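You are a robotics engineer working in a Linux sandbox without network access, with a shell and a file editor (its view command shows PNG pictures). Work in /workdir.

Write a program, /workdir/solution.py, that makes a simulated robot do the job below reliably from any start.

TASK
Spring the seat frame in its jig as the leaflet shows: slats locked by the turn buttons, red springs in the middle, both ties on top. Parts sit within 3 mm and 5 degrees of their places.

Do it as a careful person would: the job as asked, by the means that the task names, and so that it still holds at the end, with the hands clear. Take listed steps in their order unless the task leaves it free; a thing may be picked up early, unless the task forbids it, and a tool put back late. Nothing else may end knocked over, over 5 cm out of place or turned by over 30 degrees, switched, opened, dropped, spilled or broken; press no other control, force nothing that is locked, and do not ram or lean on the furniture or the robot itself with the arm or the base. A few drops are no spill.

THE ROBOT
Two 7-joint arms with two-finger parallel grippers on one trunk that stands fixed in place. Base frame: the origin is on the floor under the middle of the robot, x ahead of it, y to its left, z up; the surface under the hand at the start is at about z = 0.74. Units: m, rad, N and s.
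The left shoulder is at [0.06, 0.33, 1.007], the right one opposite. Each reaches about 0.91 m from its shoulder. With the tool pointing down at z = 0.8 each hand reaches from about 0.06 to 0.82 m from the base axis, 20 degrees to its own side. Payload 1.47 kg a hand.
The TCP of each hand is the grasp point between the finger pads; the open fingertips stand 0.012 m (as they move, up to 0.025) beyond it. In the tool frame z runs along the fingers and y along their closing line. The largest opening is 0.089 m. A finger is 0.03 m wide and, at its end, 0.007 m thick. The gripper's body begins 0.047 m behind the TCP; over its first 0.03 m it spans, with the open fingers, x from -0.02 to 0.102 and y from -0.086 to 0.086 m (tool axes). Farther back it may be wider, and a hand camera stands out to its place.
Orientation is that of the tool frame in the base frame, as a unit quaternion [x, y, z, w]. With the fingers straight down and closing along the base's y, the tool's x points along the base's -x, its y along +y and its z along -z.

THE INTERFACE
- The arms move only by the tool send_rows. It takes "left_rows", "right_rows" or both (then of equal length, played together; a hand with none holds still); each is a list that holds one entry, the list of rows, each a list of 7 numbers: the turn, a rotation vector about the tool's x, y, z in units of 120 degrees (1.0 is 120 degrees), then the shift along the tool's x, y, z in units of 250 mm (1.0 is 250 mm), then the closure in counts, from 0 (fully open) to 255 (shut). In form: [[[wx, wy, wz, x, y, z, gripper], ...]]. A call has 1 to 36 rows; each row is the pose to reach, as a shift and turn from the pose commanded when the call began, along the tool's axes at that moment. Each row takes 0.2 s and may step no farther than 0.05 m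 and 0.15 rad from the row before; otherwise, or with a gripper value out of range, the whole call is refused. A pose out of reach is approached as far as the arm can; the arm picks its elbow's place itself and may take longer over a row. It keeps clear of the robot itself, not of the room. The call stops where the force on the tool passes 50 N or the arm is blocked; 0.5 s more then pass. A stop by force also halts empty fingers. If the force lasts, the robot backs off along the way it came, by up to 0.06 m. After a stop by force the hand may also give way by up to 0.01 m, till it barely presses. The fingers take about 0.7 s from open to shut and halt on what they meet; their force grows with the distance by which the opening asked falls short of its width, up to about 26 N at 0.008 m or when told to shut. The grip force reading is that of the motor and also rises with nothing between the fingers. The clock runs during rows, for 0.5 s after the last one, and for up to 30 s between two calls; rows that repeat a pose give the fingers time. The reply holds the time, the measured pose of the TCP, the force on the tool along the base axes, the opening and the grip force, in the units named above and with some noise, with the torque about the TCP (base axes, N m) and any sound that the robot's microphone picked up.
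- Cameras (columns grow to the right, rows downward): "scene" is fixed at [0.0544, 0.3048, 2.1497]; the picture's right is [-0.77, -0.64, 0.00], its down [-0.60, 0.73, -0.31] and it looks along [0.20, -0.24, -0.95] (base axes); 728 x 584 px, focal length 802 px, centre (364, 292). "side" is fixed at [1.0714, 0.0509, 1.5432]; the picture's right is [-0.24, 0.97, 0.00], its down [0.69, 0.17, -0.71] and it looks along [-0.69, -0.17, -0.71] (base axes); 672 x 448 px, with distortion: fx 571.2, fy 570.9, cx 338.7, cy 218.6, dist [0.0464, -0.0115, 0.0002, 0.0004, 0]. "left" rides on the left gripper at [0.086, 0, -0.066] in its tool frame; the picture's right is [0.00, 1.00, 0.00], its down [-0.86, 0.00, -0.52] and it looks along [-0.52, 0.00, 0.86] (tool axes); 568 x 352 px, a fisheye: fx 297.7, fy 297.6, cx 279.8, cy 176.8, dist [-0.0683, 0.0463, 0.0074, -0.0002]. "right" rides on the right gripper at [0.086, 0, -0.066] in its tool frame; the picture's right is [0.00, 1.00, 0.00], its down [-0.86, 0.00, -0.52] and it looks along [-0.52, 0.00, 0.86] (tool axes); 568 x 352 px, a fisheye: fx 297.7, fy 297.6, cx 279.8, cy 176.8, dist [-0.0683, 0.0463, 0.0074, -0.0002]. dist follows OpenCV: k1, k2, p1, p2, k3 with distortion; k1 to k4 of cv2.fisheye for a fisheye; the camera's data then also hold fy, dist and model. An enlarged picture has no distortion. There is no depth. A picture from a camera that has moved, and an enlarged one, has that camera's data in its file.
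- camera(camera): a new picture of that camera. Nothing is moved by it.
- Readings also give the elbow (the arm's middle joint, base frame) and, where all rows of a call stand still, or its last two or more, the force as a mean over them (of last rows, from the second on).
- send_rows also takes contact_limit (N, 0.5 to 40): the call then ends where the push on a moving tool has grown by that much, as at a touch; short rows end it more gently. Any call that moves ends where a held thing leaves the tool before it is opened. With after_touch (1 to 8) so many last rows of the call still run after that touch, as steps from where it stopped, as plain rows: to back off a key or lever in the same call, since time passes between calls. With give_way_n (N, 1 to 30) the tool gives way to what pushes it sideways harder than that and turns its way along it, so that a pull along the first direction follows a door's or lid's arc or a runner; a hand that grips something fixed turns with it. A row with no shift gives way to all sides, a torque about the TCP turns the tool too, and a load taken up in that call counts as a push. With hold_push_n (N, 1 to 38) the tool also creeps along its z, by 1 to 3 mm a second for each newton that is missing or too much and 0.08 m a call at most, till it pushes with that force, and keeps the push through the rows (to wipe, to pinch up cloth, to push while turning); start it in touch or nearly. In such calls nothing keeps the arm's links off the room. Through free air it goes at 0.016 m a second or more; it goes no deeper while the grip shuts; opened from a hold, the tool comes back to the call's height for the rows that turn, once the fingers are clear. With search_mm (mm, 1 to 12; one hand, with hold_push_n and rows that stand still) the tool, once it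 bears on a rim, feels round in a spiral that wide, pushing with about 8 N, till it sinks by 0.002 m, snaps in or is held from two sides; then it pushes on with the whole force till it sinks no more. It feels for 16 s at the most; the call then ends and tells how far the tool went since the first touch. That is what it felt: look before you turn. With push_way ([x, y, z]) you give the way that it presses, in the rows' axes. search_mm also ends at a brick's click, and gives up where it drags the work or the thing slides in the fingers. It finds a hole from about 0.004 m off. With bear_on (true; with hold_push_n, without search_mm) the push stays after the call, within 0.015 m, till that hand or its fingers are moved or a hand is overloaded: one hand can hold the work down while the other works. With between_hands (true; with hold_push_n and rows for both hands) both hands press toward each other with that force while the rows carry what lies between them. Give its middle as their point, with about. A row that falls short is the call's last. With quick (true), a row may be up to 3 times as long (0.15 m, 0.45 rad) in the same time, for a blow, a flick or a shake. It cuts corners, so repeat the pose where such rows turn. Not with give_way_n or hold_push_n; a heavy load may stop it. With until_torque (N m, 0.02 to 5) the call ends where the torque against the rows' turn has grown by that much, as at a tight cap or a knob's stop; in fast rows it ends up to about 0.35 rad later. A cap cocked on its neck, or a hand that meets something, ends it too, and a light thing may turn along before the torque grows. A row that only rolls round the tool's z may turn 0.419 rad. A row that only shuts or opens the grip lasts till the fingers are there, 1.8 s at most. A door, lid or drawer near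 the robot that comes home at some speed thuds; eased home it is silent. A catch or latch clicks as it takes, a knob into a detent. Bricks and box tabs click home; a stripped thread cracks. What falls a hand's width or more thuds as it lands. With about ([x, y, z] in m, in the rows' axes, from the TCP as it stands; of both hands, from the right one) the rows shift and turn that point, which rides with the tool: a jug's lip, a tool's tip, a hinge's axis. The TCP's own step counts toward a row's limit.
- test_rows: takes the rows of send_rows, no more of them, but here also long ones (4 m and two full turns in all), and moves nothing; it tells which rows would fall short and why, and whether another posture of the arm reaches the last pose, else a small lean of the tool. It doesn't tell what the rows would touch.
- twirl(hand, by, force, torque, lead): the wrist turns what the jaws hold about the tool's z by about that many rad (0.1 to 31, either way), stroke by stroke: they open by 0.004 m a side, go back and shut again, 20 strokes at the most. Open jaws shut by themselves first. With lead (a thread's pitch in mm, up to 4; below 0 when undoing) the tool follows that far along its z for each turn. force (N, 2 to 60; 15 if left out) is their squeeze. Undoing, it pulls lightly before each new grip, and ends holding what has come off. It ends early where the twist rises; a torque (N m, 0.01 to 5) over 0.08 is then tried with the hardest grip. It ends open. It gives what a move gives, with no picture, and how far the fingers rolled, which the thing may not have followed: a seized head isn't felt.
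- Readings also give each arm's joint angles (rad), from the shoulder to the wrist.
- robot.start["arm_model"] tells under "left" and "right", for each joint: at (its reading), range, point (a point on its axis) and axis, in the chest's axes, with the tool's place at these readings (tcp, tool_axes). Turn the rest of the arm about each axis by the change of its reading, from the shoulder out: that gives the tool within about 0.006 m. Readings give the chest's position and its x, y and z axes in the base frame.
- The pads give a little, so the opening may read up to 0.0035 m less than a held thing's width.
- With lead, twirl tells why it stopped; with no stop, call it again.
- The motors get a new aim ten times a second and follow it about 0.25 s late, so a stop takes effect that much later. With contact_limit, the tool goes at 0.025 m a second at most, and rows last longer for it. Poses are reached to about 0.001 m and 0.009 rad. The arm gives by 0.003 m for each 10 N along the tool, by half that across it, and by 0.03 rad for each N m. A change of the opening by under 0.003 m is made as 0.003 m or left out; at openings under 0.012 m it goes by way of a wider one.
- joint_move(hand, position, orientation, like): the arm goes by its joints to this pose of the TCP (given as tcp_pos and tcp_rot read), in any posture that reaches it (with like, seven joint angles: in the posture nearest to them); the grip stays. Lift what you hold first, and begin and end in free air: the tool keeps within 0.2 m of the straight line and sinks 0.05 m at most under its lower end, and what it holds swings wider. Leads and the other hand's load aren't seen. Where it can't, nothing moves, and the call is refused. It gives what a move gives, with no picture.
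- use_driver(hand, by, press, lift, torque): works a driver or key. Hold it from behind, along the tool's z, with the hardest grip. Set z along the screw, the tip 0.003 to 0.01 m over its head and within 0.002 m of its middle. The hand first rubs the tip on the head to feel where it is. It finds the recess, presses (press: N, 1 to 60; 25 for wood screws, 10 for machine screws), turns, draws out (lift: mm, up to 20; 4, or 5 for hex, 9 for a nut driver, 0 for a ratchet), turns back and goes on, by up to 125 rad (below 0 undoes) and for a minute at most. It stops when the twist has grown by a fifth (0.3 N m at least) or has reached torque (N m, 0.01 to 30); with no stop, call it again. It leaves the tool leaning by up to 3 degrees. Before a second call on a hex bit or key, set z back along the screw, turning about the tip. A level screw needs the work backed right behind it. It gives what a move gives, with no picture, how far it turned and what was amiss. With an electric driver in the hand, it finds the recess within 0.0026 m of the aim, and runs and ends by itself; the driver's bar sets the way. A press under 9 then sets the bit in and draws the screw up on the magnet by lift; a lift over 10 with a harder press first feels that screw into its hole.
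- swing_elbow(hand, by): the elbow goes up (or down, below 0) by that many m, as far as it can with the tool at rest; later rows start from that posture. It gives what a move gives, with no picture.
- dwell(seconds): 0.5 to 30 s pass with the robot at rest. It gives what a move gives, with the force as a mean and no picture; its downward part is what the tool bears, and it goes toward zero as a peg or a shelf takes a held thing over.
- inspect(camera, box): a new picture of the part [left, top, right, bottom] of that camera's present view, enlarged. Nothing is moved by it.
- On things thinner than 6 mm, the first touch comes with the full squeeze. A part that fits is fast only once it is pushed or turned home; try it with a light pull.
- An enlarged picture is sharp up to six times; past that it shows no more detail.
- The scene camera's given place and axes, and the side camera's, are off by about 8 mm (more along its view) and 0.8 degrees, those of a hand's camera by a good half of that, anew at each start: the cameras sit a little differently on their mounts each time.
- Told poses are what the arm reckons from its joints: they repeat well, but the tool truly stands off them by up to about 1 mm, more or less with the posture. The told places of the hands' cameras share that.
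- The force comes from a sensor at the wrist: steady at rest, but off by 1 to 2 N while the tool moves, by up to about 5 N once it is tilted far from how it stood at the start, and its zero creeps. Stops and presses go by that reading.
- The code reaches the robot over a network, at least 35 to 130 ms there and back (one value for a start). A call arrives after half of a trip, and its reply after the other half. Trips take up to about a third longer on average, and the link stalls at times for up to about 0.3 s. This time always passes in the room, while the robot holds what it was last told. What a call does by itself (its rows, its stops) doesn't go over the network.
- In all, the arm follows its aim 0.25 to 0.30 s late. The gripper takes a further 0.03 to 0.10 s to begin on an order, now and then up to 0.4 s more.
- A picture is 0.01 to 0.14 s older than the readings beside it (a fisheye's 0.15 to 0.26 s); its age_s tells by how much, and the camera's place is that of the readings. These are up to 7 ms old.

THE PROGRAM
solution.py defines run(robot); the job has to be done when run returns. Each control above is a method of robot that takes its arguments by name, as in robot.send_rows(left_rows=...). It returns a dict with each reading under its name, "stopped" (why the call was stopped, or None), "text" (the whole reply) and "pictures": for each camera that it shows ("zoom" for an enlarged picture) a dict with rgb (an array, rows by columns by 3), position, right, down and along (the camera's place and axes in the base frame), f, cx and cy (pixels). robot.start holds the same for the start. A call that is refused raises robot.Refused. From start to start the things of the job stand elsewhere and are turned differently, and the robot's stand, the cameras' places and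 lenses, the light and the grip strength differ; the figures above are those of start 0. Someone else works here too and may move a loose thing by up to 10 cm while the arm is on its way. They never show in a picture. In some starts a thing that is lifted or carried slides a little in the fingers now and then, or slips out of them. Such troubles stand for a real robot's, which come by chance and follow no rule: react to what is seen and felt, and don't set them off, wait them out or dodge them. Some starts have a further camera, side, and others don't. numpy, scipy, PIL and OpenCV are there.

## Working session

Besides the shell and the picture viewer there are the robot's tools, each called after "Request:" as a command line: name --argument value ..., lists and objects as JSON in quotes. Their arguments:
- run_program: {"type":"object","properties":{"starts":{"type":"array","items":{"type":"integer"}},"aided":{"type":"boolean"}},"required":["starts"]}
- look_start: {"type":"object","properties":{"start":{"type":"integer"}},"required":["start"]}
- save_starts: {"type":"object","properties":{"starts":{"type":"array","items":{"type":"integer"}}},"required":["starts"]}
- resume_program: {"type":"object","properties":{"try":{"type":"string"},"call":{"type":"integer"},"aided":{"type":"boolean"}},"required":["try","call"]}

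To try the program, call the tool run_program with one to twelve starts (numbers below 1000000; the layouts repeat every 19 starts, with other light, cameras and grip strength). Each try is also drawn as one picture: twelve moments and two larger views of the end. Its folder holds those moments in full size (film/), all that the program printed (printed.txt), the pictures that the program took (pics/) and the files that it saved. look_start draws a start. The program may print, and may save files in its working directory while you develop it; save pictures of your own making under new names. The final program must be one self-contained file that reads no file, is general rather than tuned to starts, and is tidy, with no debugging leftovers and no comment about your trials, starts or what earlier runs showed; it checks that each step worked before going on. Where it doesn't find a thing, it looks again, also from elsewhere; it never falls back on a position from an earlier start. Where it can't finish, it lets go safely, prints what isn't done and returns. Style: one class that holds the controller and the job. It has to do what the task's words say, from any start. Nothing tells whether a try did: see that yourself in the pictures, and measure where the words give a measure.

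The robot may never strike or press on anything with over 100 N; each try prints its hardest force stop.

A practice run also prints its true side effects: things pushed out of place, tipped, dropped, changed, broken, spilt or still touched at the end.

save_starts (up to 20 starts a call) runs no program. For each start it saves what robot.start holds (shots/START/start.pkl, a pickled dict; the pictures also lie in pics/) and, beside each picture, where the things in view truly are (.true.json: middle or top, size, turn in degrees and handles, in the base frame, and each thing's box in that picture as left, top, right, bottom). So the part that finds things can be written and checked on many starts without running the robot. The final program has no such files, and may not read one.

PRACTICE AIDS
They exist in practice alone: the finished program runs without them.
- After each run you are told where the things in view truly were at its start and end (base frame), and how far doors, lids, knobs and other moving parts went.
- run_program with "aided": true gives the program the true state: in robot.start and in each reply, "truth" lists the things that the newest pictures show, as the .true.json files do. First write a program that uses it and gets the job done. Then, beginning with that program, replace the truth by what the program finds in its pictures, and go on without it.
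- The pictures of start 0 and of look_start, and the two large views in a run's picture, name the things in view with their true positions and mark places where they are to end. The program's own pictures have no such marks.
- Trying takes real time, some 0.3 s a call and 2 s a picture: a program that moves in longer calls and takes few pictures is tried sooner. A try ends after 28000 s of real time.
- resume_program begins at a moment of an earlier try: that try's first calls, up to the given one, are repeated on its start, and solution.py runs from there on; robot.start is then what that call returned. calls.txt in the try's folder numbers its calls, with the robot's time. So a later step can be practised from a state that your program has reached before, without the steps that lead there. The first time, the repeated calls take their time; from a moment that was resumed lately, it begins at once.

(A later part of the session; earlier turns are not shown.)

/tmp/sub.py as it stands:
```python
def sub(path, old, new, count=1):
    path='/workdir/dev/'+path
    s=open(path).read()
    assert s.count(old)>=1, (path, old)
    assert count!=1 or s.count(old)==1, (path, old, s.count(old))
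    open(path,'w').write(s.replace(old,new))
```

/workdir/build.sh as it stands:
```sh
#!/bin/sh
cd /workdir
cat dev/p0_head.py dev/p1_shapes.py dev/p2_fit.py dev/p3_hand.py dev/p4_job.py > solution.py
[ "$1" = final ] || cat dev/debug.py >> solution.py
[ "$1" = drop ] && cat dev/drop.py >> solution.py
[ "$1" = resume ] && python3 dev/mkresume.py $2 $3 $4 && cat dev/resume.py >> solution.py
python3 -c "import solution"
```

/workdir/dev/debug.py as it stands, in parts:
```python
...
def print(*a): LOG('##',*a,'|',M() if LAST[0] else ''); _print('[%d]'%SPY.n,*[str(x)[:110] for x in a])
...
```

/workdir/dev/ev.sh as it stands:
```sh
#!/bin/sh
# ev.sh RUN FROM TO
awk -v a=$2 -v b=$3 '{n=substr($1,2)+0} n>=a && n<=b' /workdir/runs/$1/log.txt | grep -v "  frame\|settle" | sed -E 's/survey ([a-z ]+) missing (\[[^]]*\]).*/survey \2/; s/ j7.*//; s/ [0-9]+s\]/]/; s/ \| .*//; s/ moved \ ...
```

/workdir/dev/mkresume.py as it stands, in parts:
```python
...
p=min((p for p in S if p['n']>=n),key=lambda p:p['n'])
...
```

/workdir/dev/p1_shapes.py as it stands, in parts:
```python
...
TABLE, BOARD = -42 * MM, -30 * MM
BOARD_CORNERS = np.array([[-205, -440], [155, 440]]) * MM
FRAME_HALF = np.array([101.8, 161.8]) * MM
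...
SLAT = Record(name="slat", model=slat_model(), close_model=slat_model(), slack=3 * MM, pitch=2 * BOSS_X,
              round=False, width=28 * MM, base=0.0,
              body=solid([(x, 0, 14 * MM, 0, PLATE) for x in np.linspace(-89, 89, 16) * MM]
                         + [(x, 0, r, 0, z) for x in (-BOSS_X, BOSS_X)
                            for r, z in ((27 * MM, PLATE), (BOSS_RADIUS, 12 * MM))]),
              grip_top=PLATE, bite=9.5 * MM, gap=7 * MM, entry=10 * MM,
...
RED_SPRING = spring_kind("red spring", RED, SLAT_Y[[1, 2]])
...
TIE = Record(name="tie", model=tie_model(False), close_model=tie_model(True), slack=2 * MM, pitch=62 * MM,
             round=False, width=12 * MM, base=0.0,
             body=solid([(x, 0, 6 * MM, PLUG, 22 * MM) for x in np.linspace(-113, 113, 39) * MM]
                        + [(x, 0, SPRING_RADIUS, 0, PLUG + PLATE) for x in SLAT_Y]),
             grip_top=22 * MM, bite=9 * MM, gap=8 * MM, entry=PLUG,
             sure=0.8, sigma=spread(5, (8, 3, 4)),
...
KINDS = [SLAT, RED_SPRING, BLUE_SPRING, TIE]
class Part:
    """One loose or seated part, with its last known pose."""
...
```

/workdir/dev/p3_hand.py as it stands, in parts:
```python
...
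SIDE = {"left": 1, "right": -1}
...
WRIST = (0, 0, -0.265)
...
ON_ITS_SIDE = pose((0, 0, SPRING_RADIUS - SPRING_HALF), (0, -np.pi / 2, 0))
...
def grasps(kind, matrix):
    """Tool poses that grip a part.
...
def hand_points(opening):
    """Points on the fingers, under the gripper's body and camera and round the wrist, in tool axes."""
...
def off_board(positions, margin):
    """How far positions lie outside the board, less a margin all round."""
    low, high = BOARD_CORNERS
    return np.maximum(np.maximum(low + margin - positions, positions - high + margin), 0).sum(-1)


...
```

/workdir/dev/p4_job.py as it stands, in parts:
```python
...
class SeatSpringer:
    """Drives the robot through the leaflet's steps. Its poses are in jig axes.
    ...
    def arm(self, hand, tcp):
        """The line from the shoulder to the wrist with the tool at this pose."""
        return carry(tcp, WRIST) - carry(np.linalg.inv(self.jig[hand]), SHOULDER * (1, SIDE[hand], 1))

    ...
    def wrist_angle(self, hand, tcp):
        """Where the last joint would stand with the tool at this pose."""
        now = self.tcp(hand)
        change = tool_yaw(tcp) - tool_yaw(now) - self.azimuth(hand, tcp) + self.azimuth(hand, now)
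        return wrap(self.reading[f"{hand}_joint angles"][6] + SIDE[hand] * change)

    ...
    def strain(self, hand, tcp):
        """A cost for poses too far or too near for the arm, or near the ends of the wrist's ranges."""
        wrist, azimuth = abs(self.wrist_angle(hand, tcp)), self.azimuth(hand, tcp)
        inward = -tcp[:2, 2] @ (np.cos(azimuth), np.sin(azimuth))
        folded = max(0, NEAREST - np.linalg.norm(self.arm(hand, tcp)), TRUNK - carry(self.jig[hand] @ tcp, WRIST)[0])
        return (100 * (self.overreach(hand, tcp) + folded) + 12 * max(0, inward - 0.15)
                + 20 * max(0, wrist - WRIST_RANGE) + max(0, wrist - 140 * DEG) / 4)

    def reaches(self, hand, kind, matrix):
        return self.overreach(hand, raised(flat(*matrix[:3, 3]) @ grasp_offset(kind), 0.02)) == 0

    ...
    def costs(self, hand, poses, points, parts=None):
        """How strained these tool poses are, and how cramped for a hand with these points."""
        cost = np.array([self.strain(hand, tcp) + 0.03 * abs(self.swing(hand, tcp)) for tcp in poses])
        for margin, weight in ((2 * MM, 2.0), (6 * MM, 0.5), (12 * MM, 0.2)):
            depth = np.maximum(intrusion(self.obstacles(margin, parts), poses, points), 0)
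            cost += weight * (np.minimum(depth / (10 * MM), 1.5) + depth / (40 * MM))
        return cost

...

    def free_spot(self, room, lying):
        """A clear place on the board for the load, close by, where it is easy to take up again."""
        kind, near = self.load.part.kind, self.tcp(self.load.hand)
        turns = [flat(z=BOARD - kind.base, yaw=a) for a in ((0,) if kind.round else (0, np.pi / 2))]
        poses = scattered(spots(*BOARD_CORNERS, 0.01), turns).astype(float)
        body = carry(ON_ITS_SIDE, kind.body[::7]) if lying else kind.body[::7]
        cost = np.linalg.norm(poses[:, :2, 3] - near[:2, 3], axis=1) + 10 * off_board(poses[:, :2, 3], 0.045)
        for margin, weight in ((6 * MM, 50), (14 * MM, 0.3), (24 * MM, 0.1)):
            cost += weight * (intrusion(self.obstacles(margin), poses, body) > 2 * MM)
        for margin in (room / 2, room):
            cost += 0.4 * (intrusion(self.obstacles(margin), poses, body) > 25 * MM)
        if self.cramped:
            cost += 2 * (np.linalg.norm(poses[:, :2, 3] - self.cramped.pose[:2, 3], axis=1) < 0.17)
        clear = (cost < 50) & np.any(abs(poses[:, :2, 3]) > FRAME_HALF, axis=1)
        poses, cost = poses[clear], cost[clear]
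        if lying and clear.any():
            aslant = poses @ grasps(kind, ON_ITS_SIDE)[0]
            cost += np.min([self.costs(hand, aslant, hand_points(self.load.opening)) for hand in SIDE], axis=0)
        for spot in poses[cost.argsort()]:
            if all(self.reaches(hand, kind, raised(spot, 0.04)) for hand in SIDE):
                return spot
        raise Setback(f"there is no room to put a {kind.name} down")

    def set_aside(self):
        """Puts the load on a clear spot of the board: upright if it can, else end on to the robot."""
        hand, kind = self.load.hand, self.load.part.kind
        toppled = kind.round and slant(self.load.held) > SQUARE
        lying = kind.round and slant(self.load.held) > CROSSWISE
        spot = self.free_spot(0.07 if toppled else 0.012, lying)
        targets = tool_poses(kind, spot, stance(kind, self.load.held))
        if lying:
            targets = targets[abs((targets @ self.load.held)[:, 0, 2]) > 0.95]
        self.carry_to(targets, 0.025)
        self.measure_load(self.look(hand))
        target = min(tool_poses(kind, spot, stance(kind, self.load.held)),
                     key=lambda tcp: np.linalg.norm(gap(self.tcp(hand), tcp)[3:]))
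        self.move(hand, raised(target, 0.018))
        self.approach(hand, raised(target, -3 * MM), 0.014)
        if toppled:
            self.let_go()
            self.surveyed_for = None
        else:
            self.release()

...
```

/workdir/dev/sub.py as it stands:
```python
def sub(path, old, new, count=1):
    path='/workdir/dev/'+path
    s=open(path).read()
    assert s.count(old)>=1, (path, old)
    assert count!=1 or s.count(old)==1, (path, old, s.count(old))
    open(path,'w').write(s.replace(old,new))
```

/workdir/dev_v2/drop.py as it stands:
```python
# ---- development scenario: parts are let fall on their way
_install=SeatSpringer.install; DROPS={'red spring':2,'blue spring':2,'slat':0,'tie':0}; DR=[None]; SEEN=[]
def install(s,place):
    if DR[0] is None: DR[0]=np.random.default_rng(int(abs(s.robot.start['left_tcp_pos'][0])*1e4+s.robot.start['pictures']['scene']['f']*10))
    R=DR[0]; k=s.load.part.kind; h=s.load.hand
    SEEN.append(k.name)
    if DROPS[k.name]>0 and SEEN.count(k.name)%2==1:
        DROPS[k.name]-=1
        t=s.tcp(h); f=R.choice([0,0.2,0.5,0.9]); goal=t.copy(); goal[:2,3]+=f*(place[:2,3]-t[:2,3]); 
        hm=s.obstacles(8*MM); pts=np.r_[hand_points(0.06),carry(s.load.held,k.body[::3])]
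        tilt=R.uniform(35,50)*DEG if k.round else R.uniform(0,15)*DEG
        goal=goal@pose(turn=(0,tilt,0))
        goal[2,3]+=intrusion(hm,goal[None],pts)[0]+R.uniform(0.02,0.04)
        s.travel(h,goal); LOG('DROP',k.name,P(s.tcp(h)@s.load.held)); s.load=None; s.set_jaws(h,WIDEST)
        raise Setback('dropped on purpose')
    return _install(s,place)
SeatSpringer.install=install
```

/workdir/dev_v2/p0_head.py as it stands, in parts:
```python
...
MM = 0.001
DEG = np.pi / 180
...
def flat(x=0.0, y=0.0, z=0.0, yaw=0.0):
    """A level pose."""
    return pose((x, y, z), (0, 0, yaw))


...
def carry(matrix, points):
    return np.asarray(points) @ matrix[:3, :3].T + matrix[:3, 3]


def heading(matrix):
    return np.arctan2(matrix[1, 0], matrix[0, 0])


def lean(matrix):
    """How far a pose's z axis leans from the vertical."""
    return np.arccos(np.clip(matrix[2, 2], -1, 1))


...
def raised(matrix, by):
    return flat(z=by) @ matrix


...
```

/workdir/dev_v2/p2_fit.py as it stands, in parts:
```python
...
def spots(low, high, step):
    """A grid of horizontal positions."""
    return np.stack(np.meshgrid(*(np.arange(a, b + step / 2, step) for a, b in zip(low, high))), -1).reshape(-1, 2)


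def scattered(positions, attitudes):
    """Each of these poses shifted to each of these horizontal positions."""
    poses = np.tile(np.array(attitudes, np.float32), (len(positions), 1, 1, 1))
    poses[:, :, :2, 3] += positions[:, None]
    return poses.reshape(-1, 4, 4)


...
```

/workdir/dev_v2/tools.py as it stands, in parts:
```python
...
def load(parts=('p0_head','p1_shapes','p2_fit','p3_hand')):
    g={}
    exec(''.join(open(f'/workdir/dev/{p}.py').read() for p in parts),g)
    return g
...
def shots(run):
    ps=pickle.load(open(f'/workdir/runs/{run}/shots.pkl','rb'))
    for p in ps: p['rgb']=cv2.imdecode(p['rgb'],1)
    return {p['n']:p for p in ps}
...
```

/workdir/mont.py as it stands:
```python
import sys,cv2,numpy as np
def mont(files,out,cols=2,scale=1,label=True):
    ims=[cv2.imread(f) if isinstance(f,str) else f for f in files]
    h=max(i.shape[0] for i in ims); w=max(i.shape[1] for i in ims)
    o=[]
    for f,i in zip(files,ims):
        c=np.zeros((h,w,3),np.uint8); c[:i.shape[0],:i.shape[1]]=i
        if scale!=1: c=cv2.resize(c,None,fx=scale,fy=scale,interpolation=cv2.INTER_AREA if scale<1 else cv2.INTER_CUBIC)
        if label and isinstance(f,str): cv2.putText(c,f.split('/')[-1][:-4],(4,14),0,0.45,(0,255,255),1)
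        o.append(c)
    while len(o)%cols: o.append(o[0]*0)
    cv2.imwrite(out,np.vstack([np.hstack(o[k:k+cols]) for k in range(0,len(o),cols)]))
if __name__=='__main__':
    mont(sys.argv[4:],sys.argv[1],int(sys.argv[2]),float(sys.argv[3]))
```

```bash
cd /workdir && dev/ev.sh 021_start18 0 200; ./build.sh resume 017_start13 336 9
```

```text
[8] survey [0, 0, 0, 0]
[8] PICK left red (-186.8 365.5 -9.6 y-68.6 t87.6)  pitch 0 span 52
[11]   locate (-187.1 364.9 -5.9 y-68.2 t87.5) 0.90 0.89 seen 1.00
[13]   approach False [0.4 -0.2 0.6 3.5 4.5 3.6]
[14]   gripped w 0.0524 held [-35.9 0.0 8.1]
[14]  aside (-145.0 340.0 7.5 y0.0 t0.0) slant 87
[18]   load True 0.48 0.36 seen 0.77
[20]   approach True [0.3 0.5 1.3 0.6 -2.1 0.7]
[29] survey [0, 0, 0, 0]
[29] PICK right red (-146.6 341.4 -11.1 y99.2 t89.4)  pitch 0 span 52
[33]   locate (-145.6 340.4 -5.2 y98.5 t89.6) 0.90 0.90 seen 1.00
[35]   approach False [0.3 0.1 -0.4 4.2 -1.8 1.8]
[36]   gripped w 0.0524 held [36.1 0.0 5.5]
[36]  aside (-145.0 340.0 7.5 y0.0 t0.0) slant 90
[39]   load True 0.88 0.87 seen 0.88
[41]   approach True [-1.0 0.6 1.9 4.1 -2.3 2.3]
[50] survey [0, 0, 0, 0]
[50] PICK right red (-145.4 341.4 -11.5 y95.8 t89.6)  pitch 0 span 52
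[54]   locate (-143.9 340.3 -5.2 y96.2 t89.5) 0.84 0.83 seen 1.00
[56]   approach False [-0.1 0.3 0.2 1.8 4.1 -3.3]
[57]   gripped w 0.0524 held [-36.0 0.0 6.5]
[57]  aside (-145.0 340.0 7.5 y0.0 t0.0) slant 89
[60]   load True 0.71 0.34 seen 0.71
[62]   approach False [0.6 -0.4 2.3 6.5 1.4 6.3]
[67] ## Not done: 1 x red, 4 x blue spring, 2 x tie
[67] cpu 10
```

Request:
resume_program --try "runs/017_start13" --call 336

```text
start 13: the program ran to its end; ended at 796 s after 65 calls; force stops 0; side effects: none; picture: runs/022_start13/film.png
truly, at the start (base frame, m): steel spring slat middle [0.395, 0.085, 0.766], turned 0.0 degrees; steel spring slat middle [0.395, -0.145, 0.766], turned 0.0 degrees; steel spring slat middle [0.56, -0.255, 0.766], turned -90.0 degrees; steel spring slat middle [0.56, -0.335, 0.766], turned -90.0 degrees; blue coil spring middle [0.455, 0.195, 0.789], turned -90.0 degrees; blue coil spring middle [0.497, 0.28, 0.789], turned -50.0 degrees; red coil spring middle [0.415, 0.28, 0.789], turned -10.0 degrees; red coil spring middle [0.528, 0.195, 0.789], turned 30.0 degrees; red coil spring middle [0.601, 0.195, 0.789], turned 70.0 degrees; red coil spring middle [0.661, 0.28, 0.789], turned 110.0 degrees; blue coil spring middle [0.579, 0.28, 0.789], turned 150.0 degrees; blue coil spring middle [0.674, 0.195, 0.789], turned -170.0 degrees; spring tie middle [0.55, 0.366, 0.763], turned 0.0 degrees; spring tie middle [0.55, -0.42, 0.763], turned 0.0 degrees; front right turn button middle [0.474, -0.092, 0.791], turned to -0.0 degrees (shut 0.0, open 90.0); front left turn button middle [0.474, 0.032, 0.791], turned to -0.0 degrees (shut 0.0, open 90.0)
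truly, at the end (base frame, m): steel spring slat middle [0.566, 0.064, 0.788], turned -90.0 degrees; steel spring slat middle [0.566, 0.002, 0.788], turned 90.0 degrees; steel spring slat middle [0.566, -0.06, 0.788], turned -90.0 degrees; steel spring slat middle [0.566, -0.122, 0.788], turned -90.0 degrees; blue coil spring middle [0.455, 0.195, 0.789], turned -90.0 degrees; blue coil spring middle [0.497, 0.28, 0.789], turned -50.0 degrees; red coil spring middle [0.524, 0.002, 0.823], turned -41.0 degrees; red coil spring middle [0.523, -0.06, 0.823], turned 28.0 degrees; red coil spring middle [0.43, -0.251, 0.777], turned -71.0 degrees; red coil spring middle [0.608, 0.002, 0.823], turned 107.0 degrees; blue coil spring middle [0.579, 0.28, 0.789], turned 150.0 degrees; blue coil spring middle [0.674, 0.195, 0.789], turned -170.0 degrees; spring tie middle [0.55, 0.366, 0.763], turned 0.0 degrees; spring tie middle [0.55, -0.42, 0.763], turned 0.0 degrees
truly, parts that move: front right turn button turns from 0 (shut) to 90 (open) degrees: -0 at the start, -0 to 89.6 on the way, 89.6 at the end; front left turn button turns from 0 (shut) to 90 (open) degrees: -0 at the start, -0 to 89.4 on the way, 89.4 at the end; back left turn button turns from 0 (shut) to 90 (open) degrees: -0 at the start, -0 to 89.5 on the way, 89.5 at the end; back right turn button turns from 0 (shut) to 90 (open) degrees: 0 at the start, 0 to 89.8 on the way, 89.8 at the end
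[64] Not done: 1 x red spring, 4 x blue spring, 2 x tie
```

```bash
cd /workdir && dev/ev.sh 022_start13 0 200
```

```text
[8] survey [0, 0, 0, 0]
[8] PICK left red (48.6 163.9 2.0 y156.3 t82.6)  pitch 7 span 75
[11]   locate (43.2 160.5 17.3 y156.9 t82.5) 0.88 0.87 seen 1.00
[13]   approach False [-0.6 -0.4 0.3 0.9 2.2 -4.0]
[15]   approach False [-0.0 0.3 0.3 -0.0 -2.0 -0.1]
[15]   gripped w 0.0747 held [-0.6 0.0 25.0]
[15]  aside (-135.0 -220.0 7.5 y0.0 t0.0) slant 90
[19]   load True 0.81 0.80 seen 0.91
[21]   approach True [-0.4 0.2 2.0 -6.6 -1.6 -3.0]
[30] survey [0, 0, 0, 0]
[30] PICK right red (-133.0 -221.0 -10.6 y-72.2 t89.4)  pitch 1 span 75
[33]   locate (-135.5 -220.0 -5.0 y-72.9 t89.6) 0.81 0.80 seen 1.00
[35]   approach False [-0.3 -0.2 0.2 -3.9 2.7 -3.4]
[36]   gripped w 0.0747 held [-0.2 0.0 24.6]
[36]  aside (-135.0 -220.0 7.5 y0.0 t0.0) slant 90
[39]   load True 0.84 0.83 seen 0.90
[41]   approach True [0.1 -0.3 2.5 -1.4 -1.7 0.0]
[49] survey [0, 0, 0, 0]
[49] PICK right red (-132.3 -221.1 -12.6 y-69.1 t89.4)  pitch 1 span 75
[52]   locate (-134.8 -220.1 -4.8 y-69.8 t89.6) 0.82 0.81 seen 1.00
[54]   approach False [0.1 0.2 0.2 -2.1 1.3 -1.3]
[55]   gripped w 0.0747 held [0.2 -0.0 24.7]
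[55]  aside (-135.0 -220.0 7.5 y0.0 t0.0) slant 90
[58]   load True 0.85 0.85 seen 0.91
[60]   approach True [0.0 -0.2 2.6 4.7 -1.3 -0.2]
[64] ## Not done: 1 x red, 4 x blue spring, 2 x tie
[64] cpu 10
```

```bash
cd /workdir && cat > dev/fake.py <<'E'
import sys; sys.path.insert(0,'/workdir/dev')
from tools import *
g=load(('p0_head','p1_shapes','p2_fit','p3_hand','p4_job')); globals().update({k:v for k,v in g.items() if k not in('load',)})
def job_at(run,n):
    S=pickle.load(open(f'/workdir/runs/{run}/shots.pkl','rb')); p=min((p for p in S if p['n']>=n),key=lambda p:p['n'])
    j=SeatSpringer(Record(start=p['reading'])); K={k.name:k for k in KINDS}
    for q in S:
        if q['n']<=n+8 or q['cam'] not in j.mount: j.jig[q['cam']]=q['jig']; j.mount[q['cam']]=q['mount']
    for h in SIDE:
        if h not in j.mount: j.jig[h]=j.jig['scene']
    j.parts=[Part(K[k],m) for k,m in p['parts']]; j.buttons=p['buttons']; return j
E
OMP_NUM_THREADS=1 python3 - <<'E'
import sys; sys.path.insert(0,'/workdir/dev')
from fake import *
j=job_at('022_start13',29)
k=RED_SPRING
j.parts=[p for p in j.parts if lean(p.pose)<1]
G=grasps(k,ON_ITS_SIDE); print(G[0])
for xy in ((-0.135,-0.22),(0,-0.25),(0.05,-0.25),(0.1,-0.25)):
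    spot=flat(*xy,BOARD-k.base)
    for h in SIDE:
        P=spot@G
        print(xy,h,'cost',j.costs(h,P,hand_points(0.066)),'strain',np.array([j.strain(h,t) for t in P]))
        t=P[0]; print('    wrist',carry(j.jig[h]@t,WRIST),'len',np.linalg.norm(j.arm(h,t)),'j7',j.wrist_angle(h,t))
E
```

```text
[[ 0.71  0.    0.71 -0.04]
 [ 0.   -1.    0.   -0.  ]
 [ 0.71  0.   -0.71 -0.01]
 [ 0.    0.    0.    1.  ]]
(-0.135, -0.22) left cost [ 3.75  0.    0.09  0.05 17.41  0.57  0.48  0.08] strain [ 3.75  0.    0.    0.   16.38  0.    0.    0.04]
    wrist [ 0.2  -0.25  0.97] len 0.5983033385297365 j7 1.349468295290679
(-0.135, -0.22) right cost [11.08  0.    1.08  0.05 10.65  2.36  0.48  0.05] strain [11.08  0.    0.99  0.    9.62  1.79  0.    0.  ]
    wrist [ 0.2  -0.25  0.97] len 0.16923935754189764 j7 0.5208502480908312
(0, -0.25) left cost [ 0.    5.82  5.91  8.22 34.19 10.49 10.39  8.23] strain [ 0.    5.81  5.81  8.18 28.85 10.39 10.39  8.18]
    wrist [ 0.34 -0.28  0.97] len 0.6709562502242983 j7 1.1632753481209104
(0, -0.25) right cost [ 0.    0.    3.65  0.05 18.84  3.93  0.    0.05] strain [ 0.    0.    3.56  0.   13.5   3.83  0.    0.  ]
    wrist [ 0.34 -0.28  0.97] len 0.2866541359395035 j7 0.19540351332017902
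(0.05, -0.25) left cost [ 0.    8.95  9.05 11.49 44.09 13.88 13.79 11.49] strain [ 0.    8.95  8.95 11.44 32.91 13.79 13.79 11.44]
    wrist [ 0.39 -0.28  0.97] len 0.6930820603994223 j7 1.0974368809774253
(0.05, -0.25) right cost [ 0.    0.    3.85  0.05 29.75  4.08  0.    0.05] strain [ 0.    0.    3.76  0.   18.57  3.99  0.    0.  ]
    wrist [ 0.39 -0.28  0.97] len 0.3356553600888047 j7 0.1696392616251119
(0.1, -0.25) left cost [ 0.6  12.27 12.37 14.92 52.11 17.43 25.36 14.92] strain [ 0.6  12.27 12.27 14.88 37.06 17.33 17.33 14.88]
    wrist [ 0.44 -0.28  0.97] len 0.7180133669925414 j7 1.0359311240709577
(0.1, -0.25) right cost [ 0.    0.    4.02  0.05 38.68  4.21  8.03  0.05] strain [ 0.    0.    3.92  0.   23.64  4.11  0.    0.  ]
    wrist [ 0.44 -0.28  0.97] len 0.38491355894728746 j7 0.15052766892603575
```

```bash
cd /workdir && python3 - <<'E'
import sys; sys.path.insert(0,'/workdir/dev')
from sub import sub
sub('p4_job.py','''    def free_spot(self, room, lying):''','''    def free_spot(self, toppled, lying):''')
sub('p4_job.py','''        for margin in (room / 2, room):
''','''        for margin in (0.035, 0.07) if toppled else (6 * MM, 12 * MM):
''')
sub('p4_job.py','''            if all(self.reaches(hand, kind, raised(spot, 0.04)) for hand in SIDE):
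''','''            if all(self.reaches(hand, kind, raised(spot, 0.04)) for hand in ([self.load.hand] if toppled else SIDE)):
''')
sub('p4_job.py','self.free_spot(0.07 if toppled else 0.012, lying)','self.free_spot(toppled, lying)')
E
./build.sh resume 017_start18 416 9
```

```text
(no output)
```

Request:
resume_program --try "runs/017_start18" --call 416

```text
start 18: the program ran to its end; ended at 966 s after 73 calls; force stops 0; side effects: none; picture: runs/023_start18/film.png
truly, at the start (base frame, m): steel spring slat middle [0.395, 0.035, 0.766], turned 0.0 degrees; steel spring slat middle [0.395, -0.195, 0.766], turned 0.0 degrees; steel spring slat middle [0.56, -0.305, 0.766], turned -90.0 degrees; steel spring slat middle [0.56, -0.385, 0.766], turned -90.0 degrees; blue coil spring middle [0.455, 0.145, 0.789], turned -90.0 degrees; blue coil spring middle [0.497, 0.23, 0.789], turned -50.0 degrees; red coil spring middle [0.415, 0.23, 0.789], turned -10.0 degrees; red coil spring middle [0.528, 0.145, 0.789], turned 30.0 degrees; red coil spring middle [0.601, 0.145, 0.789], turned 70.0 degrees; red coil spring middle [0.661, 0.23, 0.789], turned 110.0 degrees; blue coil spring middle [0.579, 0.23, 0.789], turned 150.0 degrees; blue coil spring middle [0.674, 0.145, 0.789], turned -170.0 degrees; spring tie middle [0.55, 0.316, 0.763], turned 0.0 degrees; spring tie middle [0.55, -0.47, 0.763], turned 0.0 degrees; front right turn button middle [0.474, -0.142, 0.791], turned to -0.0 degrees (shut 0.0, open 90.0); front left turn button middle [0.474, -0.018, 0.791], turned to -0.0 degrees (shut 0.0, open 90.0)
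truly, at the end (base frame, m): steel spring slat middle [0.565, 0.012, 0.788], turned 90.0 degrees; steel spring slat middle [0.565, -0.049, 0.788], turned -90.0 degrees; steel spring slat middle [0.565, -0.112, 0.788], turned -90.0 degrees; steel spring slat middle [0.565, -0.173, 0.788], turned -90.0 degrees; blue coil spring middle [0.455, 0.145, 0.789], turned -90.0 degrees; blue coil spring middle [0.497, 0.23, 0.789], turned -50.0 degrees; red coil spring middle [0.523, -0.05, 0.823], turned -10.0 degrees; red coil spring middle [0.608, -0.111, 0.823], turned 29.0 degrees; red coil spring middle [0.522, -0.112, 0.823], turned -111.0 degrees; red coil spring middle [0.607, -0.05, 0.823], turned 103.0 degrees; blue coil spring middle [0.579, 0.23, 0.789], turned 150.0 degrees; blue coil spring middle [0.674, 0.145, 0.789], turned -170.0 degrees; spring tie middle [0.55, 0.316, 0.763], turned 0.0 degrees; spring tie middle [0.55, -0.47, 0.763], turned 0.0 degrees; yellow air stapler hose coupler middle [0.306, 0.882, 0.762], turned -82.0 degrees; yellow air stapler magazine slide middle [0.415, 0.818, 0.762], slid to 0.0 (shut 0.0, open 0.11)
truly, parts that move: front right turn button turns from 0 (shut) to 90 (open) degrees: -0 at the start, -0 to 90 on the way, 90 at the end; front left turn button turns from 0 (shut) to 90 (open) degrees: -0 at the start, -0 to 90 on the way, 90 at the end; yellow air stapler magazine slide slides from 0 (shut) to 110 (open) mm: 0 at the start, 0 to 0 on the way, 0 at the end; back left turn button turns from 0 (shut) to 90 (open) degrees: 89.9 at the start, 89.9 to 89.9 on the way, 89.9 at the end
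[72] Not done: 4 x blue spring, 2 x tie
```

```bash
cd /workdir && dev/ev.sh 023_start18 0 200; ./build.sh resume 017_start13 336 9
```

```text
[8] survey [0, 0, 0, 0]
[8] PICK left red (-186.8 365.5 -9.6 y-68.6 t87.6)  pitch 0 span 52
[11]   locate (-186.9 365.3 -6.0 y-68.5 t87.5) 0.90 0.90 seen 1.00
[13]   approach False [-0.2 0.6 0.1 -3.7 -2.5 -0.3]
[14]   gripped w 0.0524 held [-36.2 0.0 7.3]
[14]  aside (155.0 410.0 7.5 y0.0 t0.0) slant 88
[18]   load True 0.47 0.46 seen 0.75
[20]   approach True [1.4 -0.2 2.8 -5.5 2.9 -3.2]
[29] survey [0, 0, 0, 0]
[29] PICK left red (159.3 408.4 0.3 y111.3 t79.1)  pitch 45 span 52
[32]   locate (158.8 412.9 -9.9 y122.3 t79.4) 0.93 0.93 seen 1.00
[34]   approach False [-0.2 -0.2 0.2 0.8 -0.5 2.3]
[36]   approach False [0.1 0.1 -0.1 -0.8 -0.0 1.8]
[36]   gripped w 0.0524 held [20.0 0.0 35.8]
[36]  aside (105.0 320.0 7.5 y0.0 t0.0) slant 34
[39]   load True 0.84 0.83 seen 0.91
[41]   approach True [1.0 -0.4 3.4 -0.2 0.5 -0.1]
[49] survey [0, 0, 0, 0]
[49] PICK left red (112.3 332.4 6.8 y-126.5 t0.2)  pitch 0 span 52
[52]   locate (112.0 333.2 7.5 y-132.1 t0.2) 0.80 0.80 seen 1.00
[54]   approach False [-0.6 -0.5 -0.2 0.8 0.9 -0.9]
[55]   gripped w 0.0512 held [-0.5 0.0 41.7]
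[55]  install (42.0 31.0 40.5 y0.0 t0.0)
[58]   load True 0.84 0.84 seen 0.90
[61]   approach False [0.4 -0.2 1.8 3.7 2.0 7.2]
[66]   locate (41.6 30.4 41.0 y-77.9 t0.2) 0.79 0.79 seen 1.00
[66]   released (41.4 30.2 40.3 y-78.1 t0.2)
[72] survey [0, 0, 0, 0]
[72] ## Not done: 4 x blue, 2 x tie
[72] cpu 7
```

Request:
resume_program --try "runs/017_start13" --call 336

```text
start 13: the program ran to its end; ended at 801 s after 65 calls; force stops 0; side effects: none; picture: runs/024_start13/film.png
truly, at the start (base frame, m): steel spring slat middle [0.395, 0.085, 0.766], turned 0.0 degrees; steel spring slat middle [0.395, -0.145, 0.766], turned 0.0 degrees; steel spring slat middle [0.56, -0.255, 0.766], turned -90.0 degrees; steel spring slat middle [0.56, -0.335, 0.766], turned -90.0 degrees; blue coil spring middle [0.455, 0.195, 0.789], turned -90.0 degrees; blue coil spring middle [0.497, 0.28, 0.789], turned -50.0 degrees; red coil spring middle [0.415, 0.28, 0.789], turned -10.0 degrees; red coil spring middle [0.528, 0.195, 0.789], turned 30.0 degrees; red coil spring middle [0.601, 0.195, 0.789], turned 70.0 degrees; red coil spring middle [0.661, 0.28, 0.789], turned 110.0 degrees; blue coil spring middle [0.579, 0.28, 0.789], turned 150.0 degrees; blue coil spring middle [0.674, 0.195, 0.789], turned -170.0 degrees; spring tie middle [0.55, 0.366, 0.763], turned 0.0 degrees; spring tie middle [0.55, -0.42, 0.763], turned 0.0 degrees; front right turn button middle [0.474, -0.092, 0.791], turned to -0.0 degrees (shut 0.0, open 90.0); front left turn button middle [0.474, 0.032, 0.791], turned to -0.0 degrees (shut 0.0, open 90.0)
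truly, at the end (base frame, m): steel spring slat middle [0.566, 0.064, 0.788], turned -90.0 degrees; steel spring slat middle [0.566, 0.002, 0.788], turned 90.0 degrees; steel spring slat middle [0.566, -0.06, 0.788], turned -90.0 degrees; steel spring slat middle [0.566, -0.122, 0.788], turned -90.0 degrees; blue coil spring middle [0.455, 0.195, 0.789], turned -90.0 degrees; blue coil spring middle [0.497, 0.28, 0.789], turned -50.0 degrees; red coil spring middle [0.524, 0.001, 0.823], turned -41.0 degrees; red coil spring middle [0.523, -0.06, 0.823], turned 28.0 degrees; red coil spring middle [0.661, 0.367, 0.789], turned 77.0 degrees; red coil spring middle [0.608, 0.002, 0.823], turned 107.0 degrees; blue coil spring middle [0.579, 0.28, 0.789], turned 150.0 degrees; blue coil spring middle [0.674, 0.195, 0.789], turned -170.0 degrees; spring tie middle [0.36, 0.3, 0.763], turned 90.0 degrees; spring tie middle [0.55, -0.42, 0.763], turned 0.0 degrees
truly, parts that move: front right turn button turns from 0 (shut) to 90 (open) degrees: -0 at the start, -0 to -0 on the way, -0 at the end; front left turn button turns from 0 (shut) to 90 (open) degrees: -0 at the start, -0 to 89.4 on the way, 89.4 at the end; back left turn button turns from 0 (shut) to 90 (open) degrees: 89.5 at the start, 89.5 to 89.5 on the way, 89.5 at the end
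[64] Not done: 1 x red spring, 4 x blue spring, 2 x tie
```

```bash
cd /workdir && dev/ev.sh 024_start13 0 200
```

```text
[8] survey [0, 0, 0, 0]
[8] PICK left red (48.6 163.9 2.0 y156.3 t82.6)  pitch 7 span 75
[11]   locate (43.1 160.7 17.1 y156.4 t82.4) 0.87 0.87 seen 1.00
[13]   approach False [0.4 0.2 -0.1 -5.7 -0.2 1.8]
[15]   approach True [0.4 -5.4 -3.6 2.0 -0.0 -0.0]
[15]   gripped w 0.0747 held [0.6 -0.0 24.8]
[15]  aside (155.0 430.0 7.5 y0.0 t0.0) slant 90
[19]   load True 0.87 0.86 seen 0.90
[21]   approach False [0.3 -0.0 2.2 1.2 -3.7 -2.3]
[29] survey [0, 0, 0, 0]
[29] PICK left tie (-16.2 394.9 -27.7 y0.2 t1.5) CLEARING pitch 2 span 12
[32]   locate (-14.7 396.1 -30.8 y0.0 t0.1) 0.92 0.90 seen 0.81
[34]   approach False [0.0 -0.3 0.1 2.7 -2.7 0.6]
[35]   gripped w 0.012 held [0.2 0.0 38.0]
[35]  aside (-205.0 330.0 -30.0 y90.0 t0.0) slant 1
[38]   load True 0.93 0.92 seen 0.41
[40]   approach True [-0.1 -0.1 1.9 -1.7 -2.3 -2.0]
[44]   locate (-205.0 329.8 -31.0 y89.8 t0.6) 0.95 0.95 seen 0.78
[44]   released (-204.9 329.4 -30.8 y89.8 t0.6)
[44] PICK left red (155.5 429.0 -7.4 y100.5 t79.3)  pitch 45 span 52
[47]   locate (157.8 429.8 -11.3 y105.0 t79.4) 0.92 0.92 seen 1.00
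[49]   approach False [-0.2 -0.1 0.1 0.8 4.1 -0.5]
[51]   approach False [0.5 -0.8 0.3 1.4 1.4 2.7]
[51]   gripped w 0.0525 held [20.2 0.0 35.5]
[51]  aside (95.0 410.0 7.5 y0.0 t0.0) slant 35
[54]   load True 0.86 0.85 seen 0.89
[56]   approach True [-0.2 1.2 3.0 4.3 3.1 -4.6]
[64] survey [0, 0, 0, 0]
[64] ## Not done: 1 x red, 4 x blue spring, 2 x tie
[64] cpu 9
```

```bash
cd /workdir && python3 - <<'E'
import sys; sys.path.insert(0,'/workdir/dev')
from sub import sub
sub('p4_job.py','''        turns = [flat(z=BOARD - kind.base, yaw=a) for a in ((0,) if kind.round else (0, np.pi / 2))]
        poses = scattered(spots(*BOARD_CORNERS, 0.01), turns).astype(float)
''','''        yaws = range(0, 360, 45) if lying else (0,) if kind.round else (0, 90)
        turns = [flat(z=BOARD - kind.base, yaw=a * DEG) for a in yaws]
        poses = scattered(spots(*BOARD_CORNERS, 0.02 if lying else 0.01), turns).astype(float)
''')
sub('p4_job.py','''        clear = (cost < 50) & np.any(abs(poses[:, :2, 3]) > FRAME_HALF, axis=1)
''','''        on_board = np.array([off_board(carry(spot, body)[:, :2], 3 * MM).max() == 0 for spot in poses])
        clear = (cost < 50) & on_board & np.any(abs(poses[:, :2, 3]) > FRAME_HALF, axis=1)
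''')
sub('p4_job.py','''            targets = targets[abs((targets @ self.load.held)[:, 0, 2]) > 0.95]
''','''            targets = targets[abs((targets @ self.load.held)[:, :3, 2] @ spot[:3, 0]) > 0.99]
''')
sub('p4_job.py','''"""Puts the load on a clear spot of the board: upright if it can, else end on to the robot."""''','''"""Puts the load on a clear spot of the board, upright if the way it is held allows."""''')
E
./build.sh resume 017_start13 336 9
OMP_NUM_THREADS=1 python3 - <<'E'
import sys; sys.path.insert(0,'/workdir/dev')
from fake import *
for run in ('023_start18','024_start13'):
    j=job_at(run,18); S={p['n']:p for p in pickle.load(open(f'/workdir/runs/{run}/shots.pkl','rb'))}; p=S.get(18) or S[19]
    j.load=Record(hand='left',part=Part(RED_SPRING,np.eye(4)),held=p['load'][1],opening=0.066)
    t=time.time(); s=j.free_spot(True,True); print(s[:3,3],heading(s)/DEG,time.time()-t, [j.costs(h,(s@grasps(RED_SPRING,ON_ITS_SIDE))[:1],hand_points(.066)) for h in SIDE])
    for k in (SLAT,TIE,RED_SPRING):
        j.load.part.kind=k; t=time.time()
        try: s=j.free_spot(False,False); print(k.name,s[:3,3],heading(s)/DEG,time.time()-t)
        except Setback as e: print(e)
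E
```

```text
[0.09 0.3  0.01] -90.00000000000001 1.2812342643737793 [array([0.14]), array([31.78])]
slat [-0.17  0.31 -0.03] 89.99999999999999 0.7930176258087158
tie [-0.17  0.07 -0.03] 89.99999999999999 0.9758591651916504
red spring [-0.    0.23  0.01] 0.0 0.23829054832458496
[-0.17 -0.24  0.01] -90.00000000000001 1.2648122310638428 [array([0.09]), array([3.91])]
slat [-0.17  0.23 -0.03] 89.99999999999999 0.8062291145324707
tie [-0.17  0.07 -0.03] 89.99999999999999 0.8389852046966553
red spring [-0.17  0.28  0.01] 0.0 0.23244166374206543
```

```bash
cd /workdir && ./build.sh drop
```

```text
(no output)
```

Request:
run_program --starts '[18,17,13,1]'

```text
start 18: the program ran to its end; ended at 1478 s after 908 calls; force stops 0; side effects: none; picture: runs/025_start18/film.png
truly, at the start (base frame, m): steel spring slat middle [0.395, 0.035, 0.766], turned 0.0 degrees; steel spring slat middle [0.395, -0.195, 0.766], turned 0.0 degrees; steel spring slat middle [0.56, -0.305, 0.766], turned -90.0 degrees; steel spring slat middle [0.56, -0.385, 0.766], turned -90.0 degrees; blue coil spring middle [0.455, 0.145, 0.789], turned -90.0 degrees; blue coil spring middle [0.497, 0.23, 0.789], turned -50.0 degrees; red coil spring middle [0.415, 0.23, 0.789], turned -10.0 degrees; red coil spring middle [0.528, 0.145, 0.789], turned 30.0 degrees; red coil spring middle [0.601, 0.145, 0.789], turned 70.0 degrees; red coil spring middle [0.661, 0.23, 0.789], turned 110.0 degrees; blue coil spring middle [0.579, 0.23, 0.789], turned 150.0 degrees; blue coil spring middle [0.674, 0.145, 0.789], turned -170.0 degrees; spring tie middle [0.55, 0.316, 0.763], turned 0.0 degrees; spring tie middle [0.55, -0.47, 0.763], turned 0.0 degrees; front right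 turn button middle [0.474, -0.142, 0.791], turned to -0.0 degrees (shut 0.0, open 90.0); front left turn button middle [0.474, -0.018, 0.791], turned to -0.0 degrees (shut 0.0, open 90.0)
truly, at the end (base frame, m): steel spring slat middle [0.563, 0.016, 0.799], turned -90.0 degrees; steel spring slat middle [0.563, -0.047, 0.796], turned 90.0 degrees; steel spring slat middle [0.563, -0.109, 0.794], turned -90.0 degrees; steel spring slat middle [0.563, -0.171, 0.791], turned -90.0 degrees; blue coil spring middle [0.455, 0.144, 0.789], turned -90.0 degrees; blue coil spring middle [0.497, 0.229, 0.789], turned -50.0 degrees; red coil spring middle [0.49, -0.065, 0.821], turned -70.0 degrees; red coil spring middle [0.605, -0.112, 0.828], turned 41.0 degrees; red coil spring middle [0.52, -0.112, 0.828], turned -69.0 degrees; red coil spring middle [0.606, -0.049, 0.831], turned 55.0 degrees; blue coil spring middle [0.579, 0.229, 0.789], turned 150.0 degrees; blue coil spring middle [0.674, 0.144, 0.789], turned -170.0 degrees; spring tie middle [0.55, 0.315, 0.763], turned 0.0 degrees; spring tie middle [0.55, -0.471, 0.763], turned 0.0 degrees; yellow air stapler hose coupler middle [0.306, 0.882, 0.762], turned -82.0 degrees; yellow air stapler magazine slide middle [0.415, 0.818, 0.762], slid to 0.0 (shut 0.0, open 0.11)
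truly, parts that move: front right turn button turns from 0 (shut) to 90 (open) degrees: -0 at the start, -0 to 90 on the way, 86.5 at the end; front left turn button turns from 0 (shut) to 90 (open) degrees: -0 at the start, -0 to 89.9 on the way, 89.9 at the end; yellow air stapler magazine slide slides from 0 (shut) to 110 (open) mm: 0 at the start, 0 to 0 on the way, 0 at the end; back right turn button turns from 0 (shut) to 90 (open) degrees: 0 at the start, 0 to 89.7 on the way, 89.7 at the end; back left turn button turns from 0 (shut) to 90 (open) degrees: 0 at the start, 0 to 90 on the way, 90 at the end
[45] Setback: let fall
[76] Setback: let fall
[109] Setback: let fall
[139] Setback: let fall
[234] Setback: let fall
[265] Setback: let fall
[293] Setback: let fall
[323] Setback: let fall
[370] Setback: a red spring won't go into its place
[429] Setback: a red spring won't go into its place
[487] Setback: a red spring won't go into its place
[544] Setback: a red spring won't go into its place
[595] Setback: a red spring won't go into its place
[643] Setback: a red spring won't go into its place
[694] Setback: a red spring won't go into its place
[747] Setback: a red spring won't go into its place
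[799] Setback: a red spring won't go into its place
[852] Setback: a red spring won't go into its place
[903] Setback: a red spring won't go into its place
[908] Not done: 2 x red spring, 4 x blue spring, 2 x tie

start 17: the program ran to its end; ended at 1449 s after 743 calls; force stops 0; side effects: none; picture: runs/025_start17/film.png
truly, at the start (base frame, m): steel spring slat middle [0.345, 0.135, 0.766], turned 0.0 degrees; steel spring slat middle [0.345, -0.095, 0.766], turned 0.0 degrees; steel spring slat middle [0.51, -0.205, 0.766], turned -90.0 degrees; steel spring slat middle [0.51, -0.285, 0.766], turned -90.0 degrees; blue coil spring middle [0.405, 0.245, 0.789], turned -90.0 degrees; blue coil spring middle [0.447, 0.33, 0.789], turned -50.0 degrees; red coil spring middle [0.365, 0.33, 0.789], turned -10.0 degrees; red coil spring middle [0.478, 0.245, 0.789], turned 30.0 degrees; red coil spring middle [0.551, 0.245, 0.789], turned 70.0 degrees; red coil spring middle [0.611, 0.33, 0.789], turned 110.0 degrees; blue coil spring middle [0.529, 0.33, 0.789], turned 150.0 degrees; blue coil spring middle [0.624, 0.245, 0.789], turned -170.0 degrees; spring tie middle [0.5, 0.416, 0.763], turned 0.0 degrees; spring tie middle [0.5, -0.37, 0.763], turned 0.0 degrees; front right turn button middle [0.424, -0.042, 0.791], turned to -0.0 degrees (shut 0.0, open 90.0); front left turn button middle [0.424, 0.082, 0.791], turned to -0.0 degrees (shut 0.0, open 90.0)
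truly, at the end (base frame, m): steel spring slat middle [0.517, 0.113, 0.788], turned 90.0 degrees; steel spring slat middle [0.516, 0.051, 0.788], turned 90.0 degrees; steel spring slat middle [0.516, -0.011, 0.788], turned -90.0 degrees; steel spring slat middle [0.516, -0.073, 0.788], turned -90.0 degrees; blue coil spring middle [0.474, -0.073, 0.823], turned -147.0 degrees; blue coil spring middle [0.475, 0.114, 0.823], turned -109.0 degrees; red coil spring middle [0.474, 0.052, 0.823], turned 48.0 degrees; red coil spring middle [0.474, -0.011, 0.823], turned 27.0 degrees; red coil spring middle [0.558, -0.011, 0.823], turned 66.0 degrees; red coil spring middle [0.558, 0.051, 0.823], turned -104.0 degrees; blue coil spring middle [0.558, 0.113, 0.823], turned 96.0 degrees; blue coil spring middle [0.557, -0.074, 0.823], turned 167.0 degrees; spring tie middle [0.558, 0.02, 0.862], turned -91.0 degrees; spring tie middle [0.474, 0.021, 0.862], turned 90.0 degrees
truly, parts that move: front right turn button turns from 0 (shut) to 90 (open) degrees: -0 at the start, -0 to 90 on the way, 90 at the end; front left turn button turns from 0 (shut) to 90 (open) degrees: -0 at the start, -0 to 89.4 on the way, 89.4 at the end; back left turn button turns from 0 (shut) to 90 (open) degrees: -0 at the start, -0 to 89.8 on the way, 89.8 at the end; back right turn button turns from 0 (shut) to 90 (open) degrees: 0 at the start, 0 to 89.8 on the way, 89.8 at the end
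[45] Setback: let fall
[75] Setback: let fall
[109] Setback: let fall
[141] Setback: let fall
[243] Setback: let fall
[272] Setback: let fall
[366] Setback: let fall
[417] Setback: let fall
[452] Setback: let fall
[485] Setback: let fall
[516] Setback: let fall
[565] Setback: a blue spring slipped out of the fingers
[566] Setback: stopped in row 2 (right hand): the held thing left the tool; the commanded pose is now the measured o
[601] Setback: stopped in row 14 (left hand): the held thing left the tool; the commanded pose is now the measured o
[602] Setback: a blue spring slipped out of the fingers
[680] Setback: let fall
[714] Setback: let fall
[743] The seat frame is sprung.

start 13: the program ran to its end; ended at 1227 s after 622 calls; force stops 0; side effects: none; picture: runs/025_start13/film.png
truly, at the start (base frame, m): steel spring slat middle [0.395, 0.085, 0.766], turned 0.0 degrees; steel spring slat middle [0.395, -0.145, 0.766], turned 0.0 degrees; steel spring slat middle [0.56, -0.255, 0.766], turned -90.0 degrees; steel spring slat middle [0.56, -0.335, 0.766], turned -90.0 degrees; blue coil spring middle [0.455, 0.195, 0.789], turned -90.0 degrees; blue coil spring middle [0.497, 0.28, 0.789], turned -50.0 degrees; red coil spring middle [0.415, 0.28, 0.789], turned -10.0 degrees; red coil spring middle [0.528, 0.195, 0.789], turned 30.0 degrees; red coil spring middle [0.601, 0.195, 0.789], turned 70.0 degrees; red coil spring middle [0.661, 0.28, 0.789], turned 110.0 degrees; blue coil spring middle [0.579, 0.28, 0.789], turned 150.0 degrees; blue coil spring middle [0.674, 0.195, 0.789], turned -170.0 degrees; spring tie middle [0.55, 0.366, 0.763], turned 0.0 degrees; spring tie middle [0.55, -0.42, 0.763], turned 0.0 degrees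; front right turn button middle [0.474, -0.092, 0.791], turned to -0.0 degrees (shut 0.0, open 90.0); front left turn button middle [0.474, 0.032, 0.791], turned to -0.0 degrees (shut 0.0, open 90.0)
truly, at the end (base frame, m): steel spring slat middle [0.565, 0.064, 0.788], turned 90.0 degrees; steel spring slat middle [0.565, 0.002, 0.788], turned -90.0 degrees; steel spring slat middle [0.566, -0.06, 0.788], turned -90.0 degrees; steel spring slat middle [0.566, -0.121, 0.788], turned -90.0 degrees; blue coil spring middle [0.607, -0.121, 0.823], turned -48.0 degrees; blue coil spring middle [0.523, 0.064, 0.823], turned -109.0 degrees; red coil spring middle [0.523, -0.059, 0.823], turned -117.0 degrees; red coil spring middle [0.523, 0.002, 0.823], turned 156.0 degrees; red coil spring middle [0.607, -0.06, 0.823], turned -83.0 degrees; red coil spring middle [0.607, 0.002, 0.823], turned 168.0 degrees; blue coil spring middle [0.607, 0.064, 0.823], turned 96.0 degrees; blue coil spring middle [0.523, -0.121, 0.823], turned 180.0 degrees; spring tie middle [0.523, -0.029, 0.862], turned -90.0 degrees; spring tie middle [0.608, -0.028, 0.862], turned -90.0 degrees
truly, parts that move: front right turn button turns from 0 (shut) to 90 (open) degrees: -0 at the start, -0 to 89.8 on the way, 89.8 at the end; front left turn button turns from 0 (shut) to 90 (open) degrees: -0 at the start, -0 to 89.9 on the way, 89.9 at the end; back left turn button turns from 0 (shut) to 90 (open) degrees: -0 at the start, -0 to 89.5 on the way, 89.5 at the end; back right turn button turns from 0 (shut) to 90 (open) degrees: 0 at the start, 0 to 89.8 on the way, 89.8 at the end; yellow air stapler magazine slide slides from 0 (shut) to 110 (open) mm: 0 at the start, 0 to 0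 on the way, 0 at the end
[45] Setback: let fall
[74] Setback: let fall
[107] Setback: let fall
[136] Setback: let fall
[236] Setback: let fall
[265] Setback: let fall
[293] Setback: let fall
[362] Setback: let fall
[400] Setback: let fall
[432] Setback: let fall
[463] Setback: let fall
[558] Setback: let fall
[590] Setback: let fall
[622] The seat frame is sprung.

start 1: the program ran to its end; ended at 1146 s after 607 calls; force stops 0; side effects: none; picture: runs/025_start1/film.png
truly, at the start (base frame, m): steel spring slat middle [0.445, 0.135, 0.766], turned 0.0 degrees; steel spring slat middle [0.445, -0.095, 0.766], turned 0.0 degrees; steel spring slat middle [0.61, -0.205, 0.766], turned -90.0 degrees; steel spring slat middle [0.61, -0.285, 0.766], turned -90.0 degrees; blue coil spring middle [0.505, 0.245, 0.789], turned -90.0 degrees; blue coil spring middle [0.547, 0.33, 0.789], turned -50.0 degrees; red coil spring middle [0.465, 0.33, 0.789], turned -10.0 degrees; red coil spring middle [0.578, 0.245, 0.789], turned 30.0 degrees; red coil spring middle [0.651, 0.245, 0.789], turned 70.0 degrees; red coil spring middle [0.711, 0.33, 0.789], turned 110.0 degrees; blue coil spring middle [0.629, 0.33, 0.789], turned 150.0 degrees; blue coil spring middle [0.724, 0.245, 0.789], turned -170.0 degrees; spring tie middle [0.6, 0.416, 0.763], turned 0.0 degrees; spring tie middle [0.611, -0.394, 0.763], turned -10.0 degrees; front right turn button middle [0.524, -0.042, 0.791], turned to 0.0 degrees (shut 0.0, open 90.0); front left turn button middle [0.524, 0.082, 0.791], turned to 0.0 degrees (shut 0.0, open 90.0)
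truly, at the end (base frame, m): steel spring slat middle [0.616, 0.112, 0.788], turned -90.0 degrees; steel spring slat middle [0.615, 0.05, 0.788], turned 90.0 degrees; steel spring slat middle [0.616, -0.012, 0.788], turned -90.0 degrees; steel spring slat middle [0.616, -0.074, 0.788], turned -90.0 degrees; blue coil spring middle [0.658, -0.074, 0.823], turned 42.0 degrees; blue coil spring middle [0.574, 0.112, 0.823], turned -109.0 degrees; red coil spring middle [0.574, 0.049, 0.823], turned -71.0 degrees; red coil spring middle [0.573, -0.013, 0.823], turned -43.0 degrees; red coil spring middle [0.658, -0.012, 0.823], turned 66.0 degrees; red coil spring middle [0.657, 0.05, 0.823], turned 106.0 degrees; blue coil spring middle [0.657, 0.111, 0.823], turned 96.0 degrees; blue coil spring middle [0.573, -0.074, 0.823], turned -111.0 degrees; spring tie middle [0.574, 0.019, 0.862], turned 90.0 degrees; spring tie middle [0.658, 0.019, 0.862], turned -90.0 degrees
truly, parts that move: front right turn button turns from 0 (shut) to 90 (open) degrees: 0 at the start, 0 to 90 on the way, 90 at the end; front left turn button turns from 0 (shut) to 90 (open) degrees: 0 at the start, 0 to 90 on the way, 90 at the end; back right turn button turns from 0 (shut) to 90 (open) degrees: 0 at the start, 0 to 90 on the way, 90 at the end; back left turn button turns from 0 (shut) to 90 (open) degrees: 0 at the start, 0 to 90 on the way, 90 at the end
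[45] Setback: let fall
[77] Setback: let fall
[109] Setback: let fall
[141] Setback: let fall
[233] Setback: let fall
[264] Setback: let fall
[292] Setback: let fall
[323] Setback: let fall
[358] Setback: let fall
[388] Setback: let fall
[417] Setback: let fall
[448] Setback: a blue spring slipped out of the fingers
[544] Setback: let fall
[575] Setback: let fall
[607] The seat frame is sprung.
```

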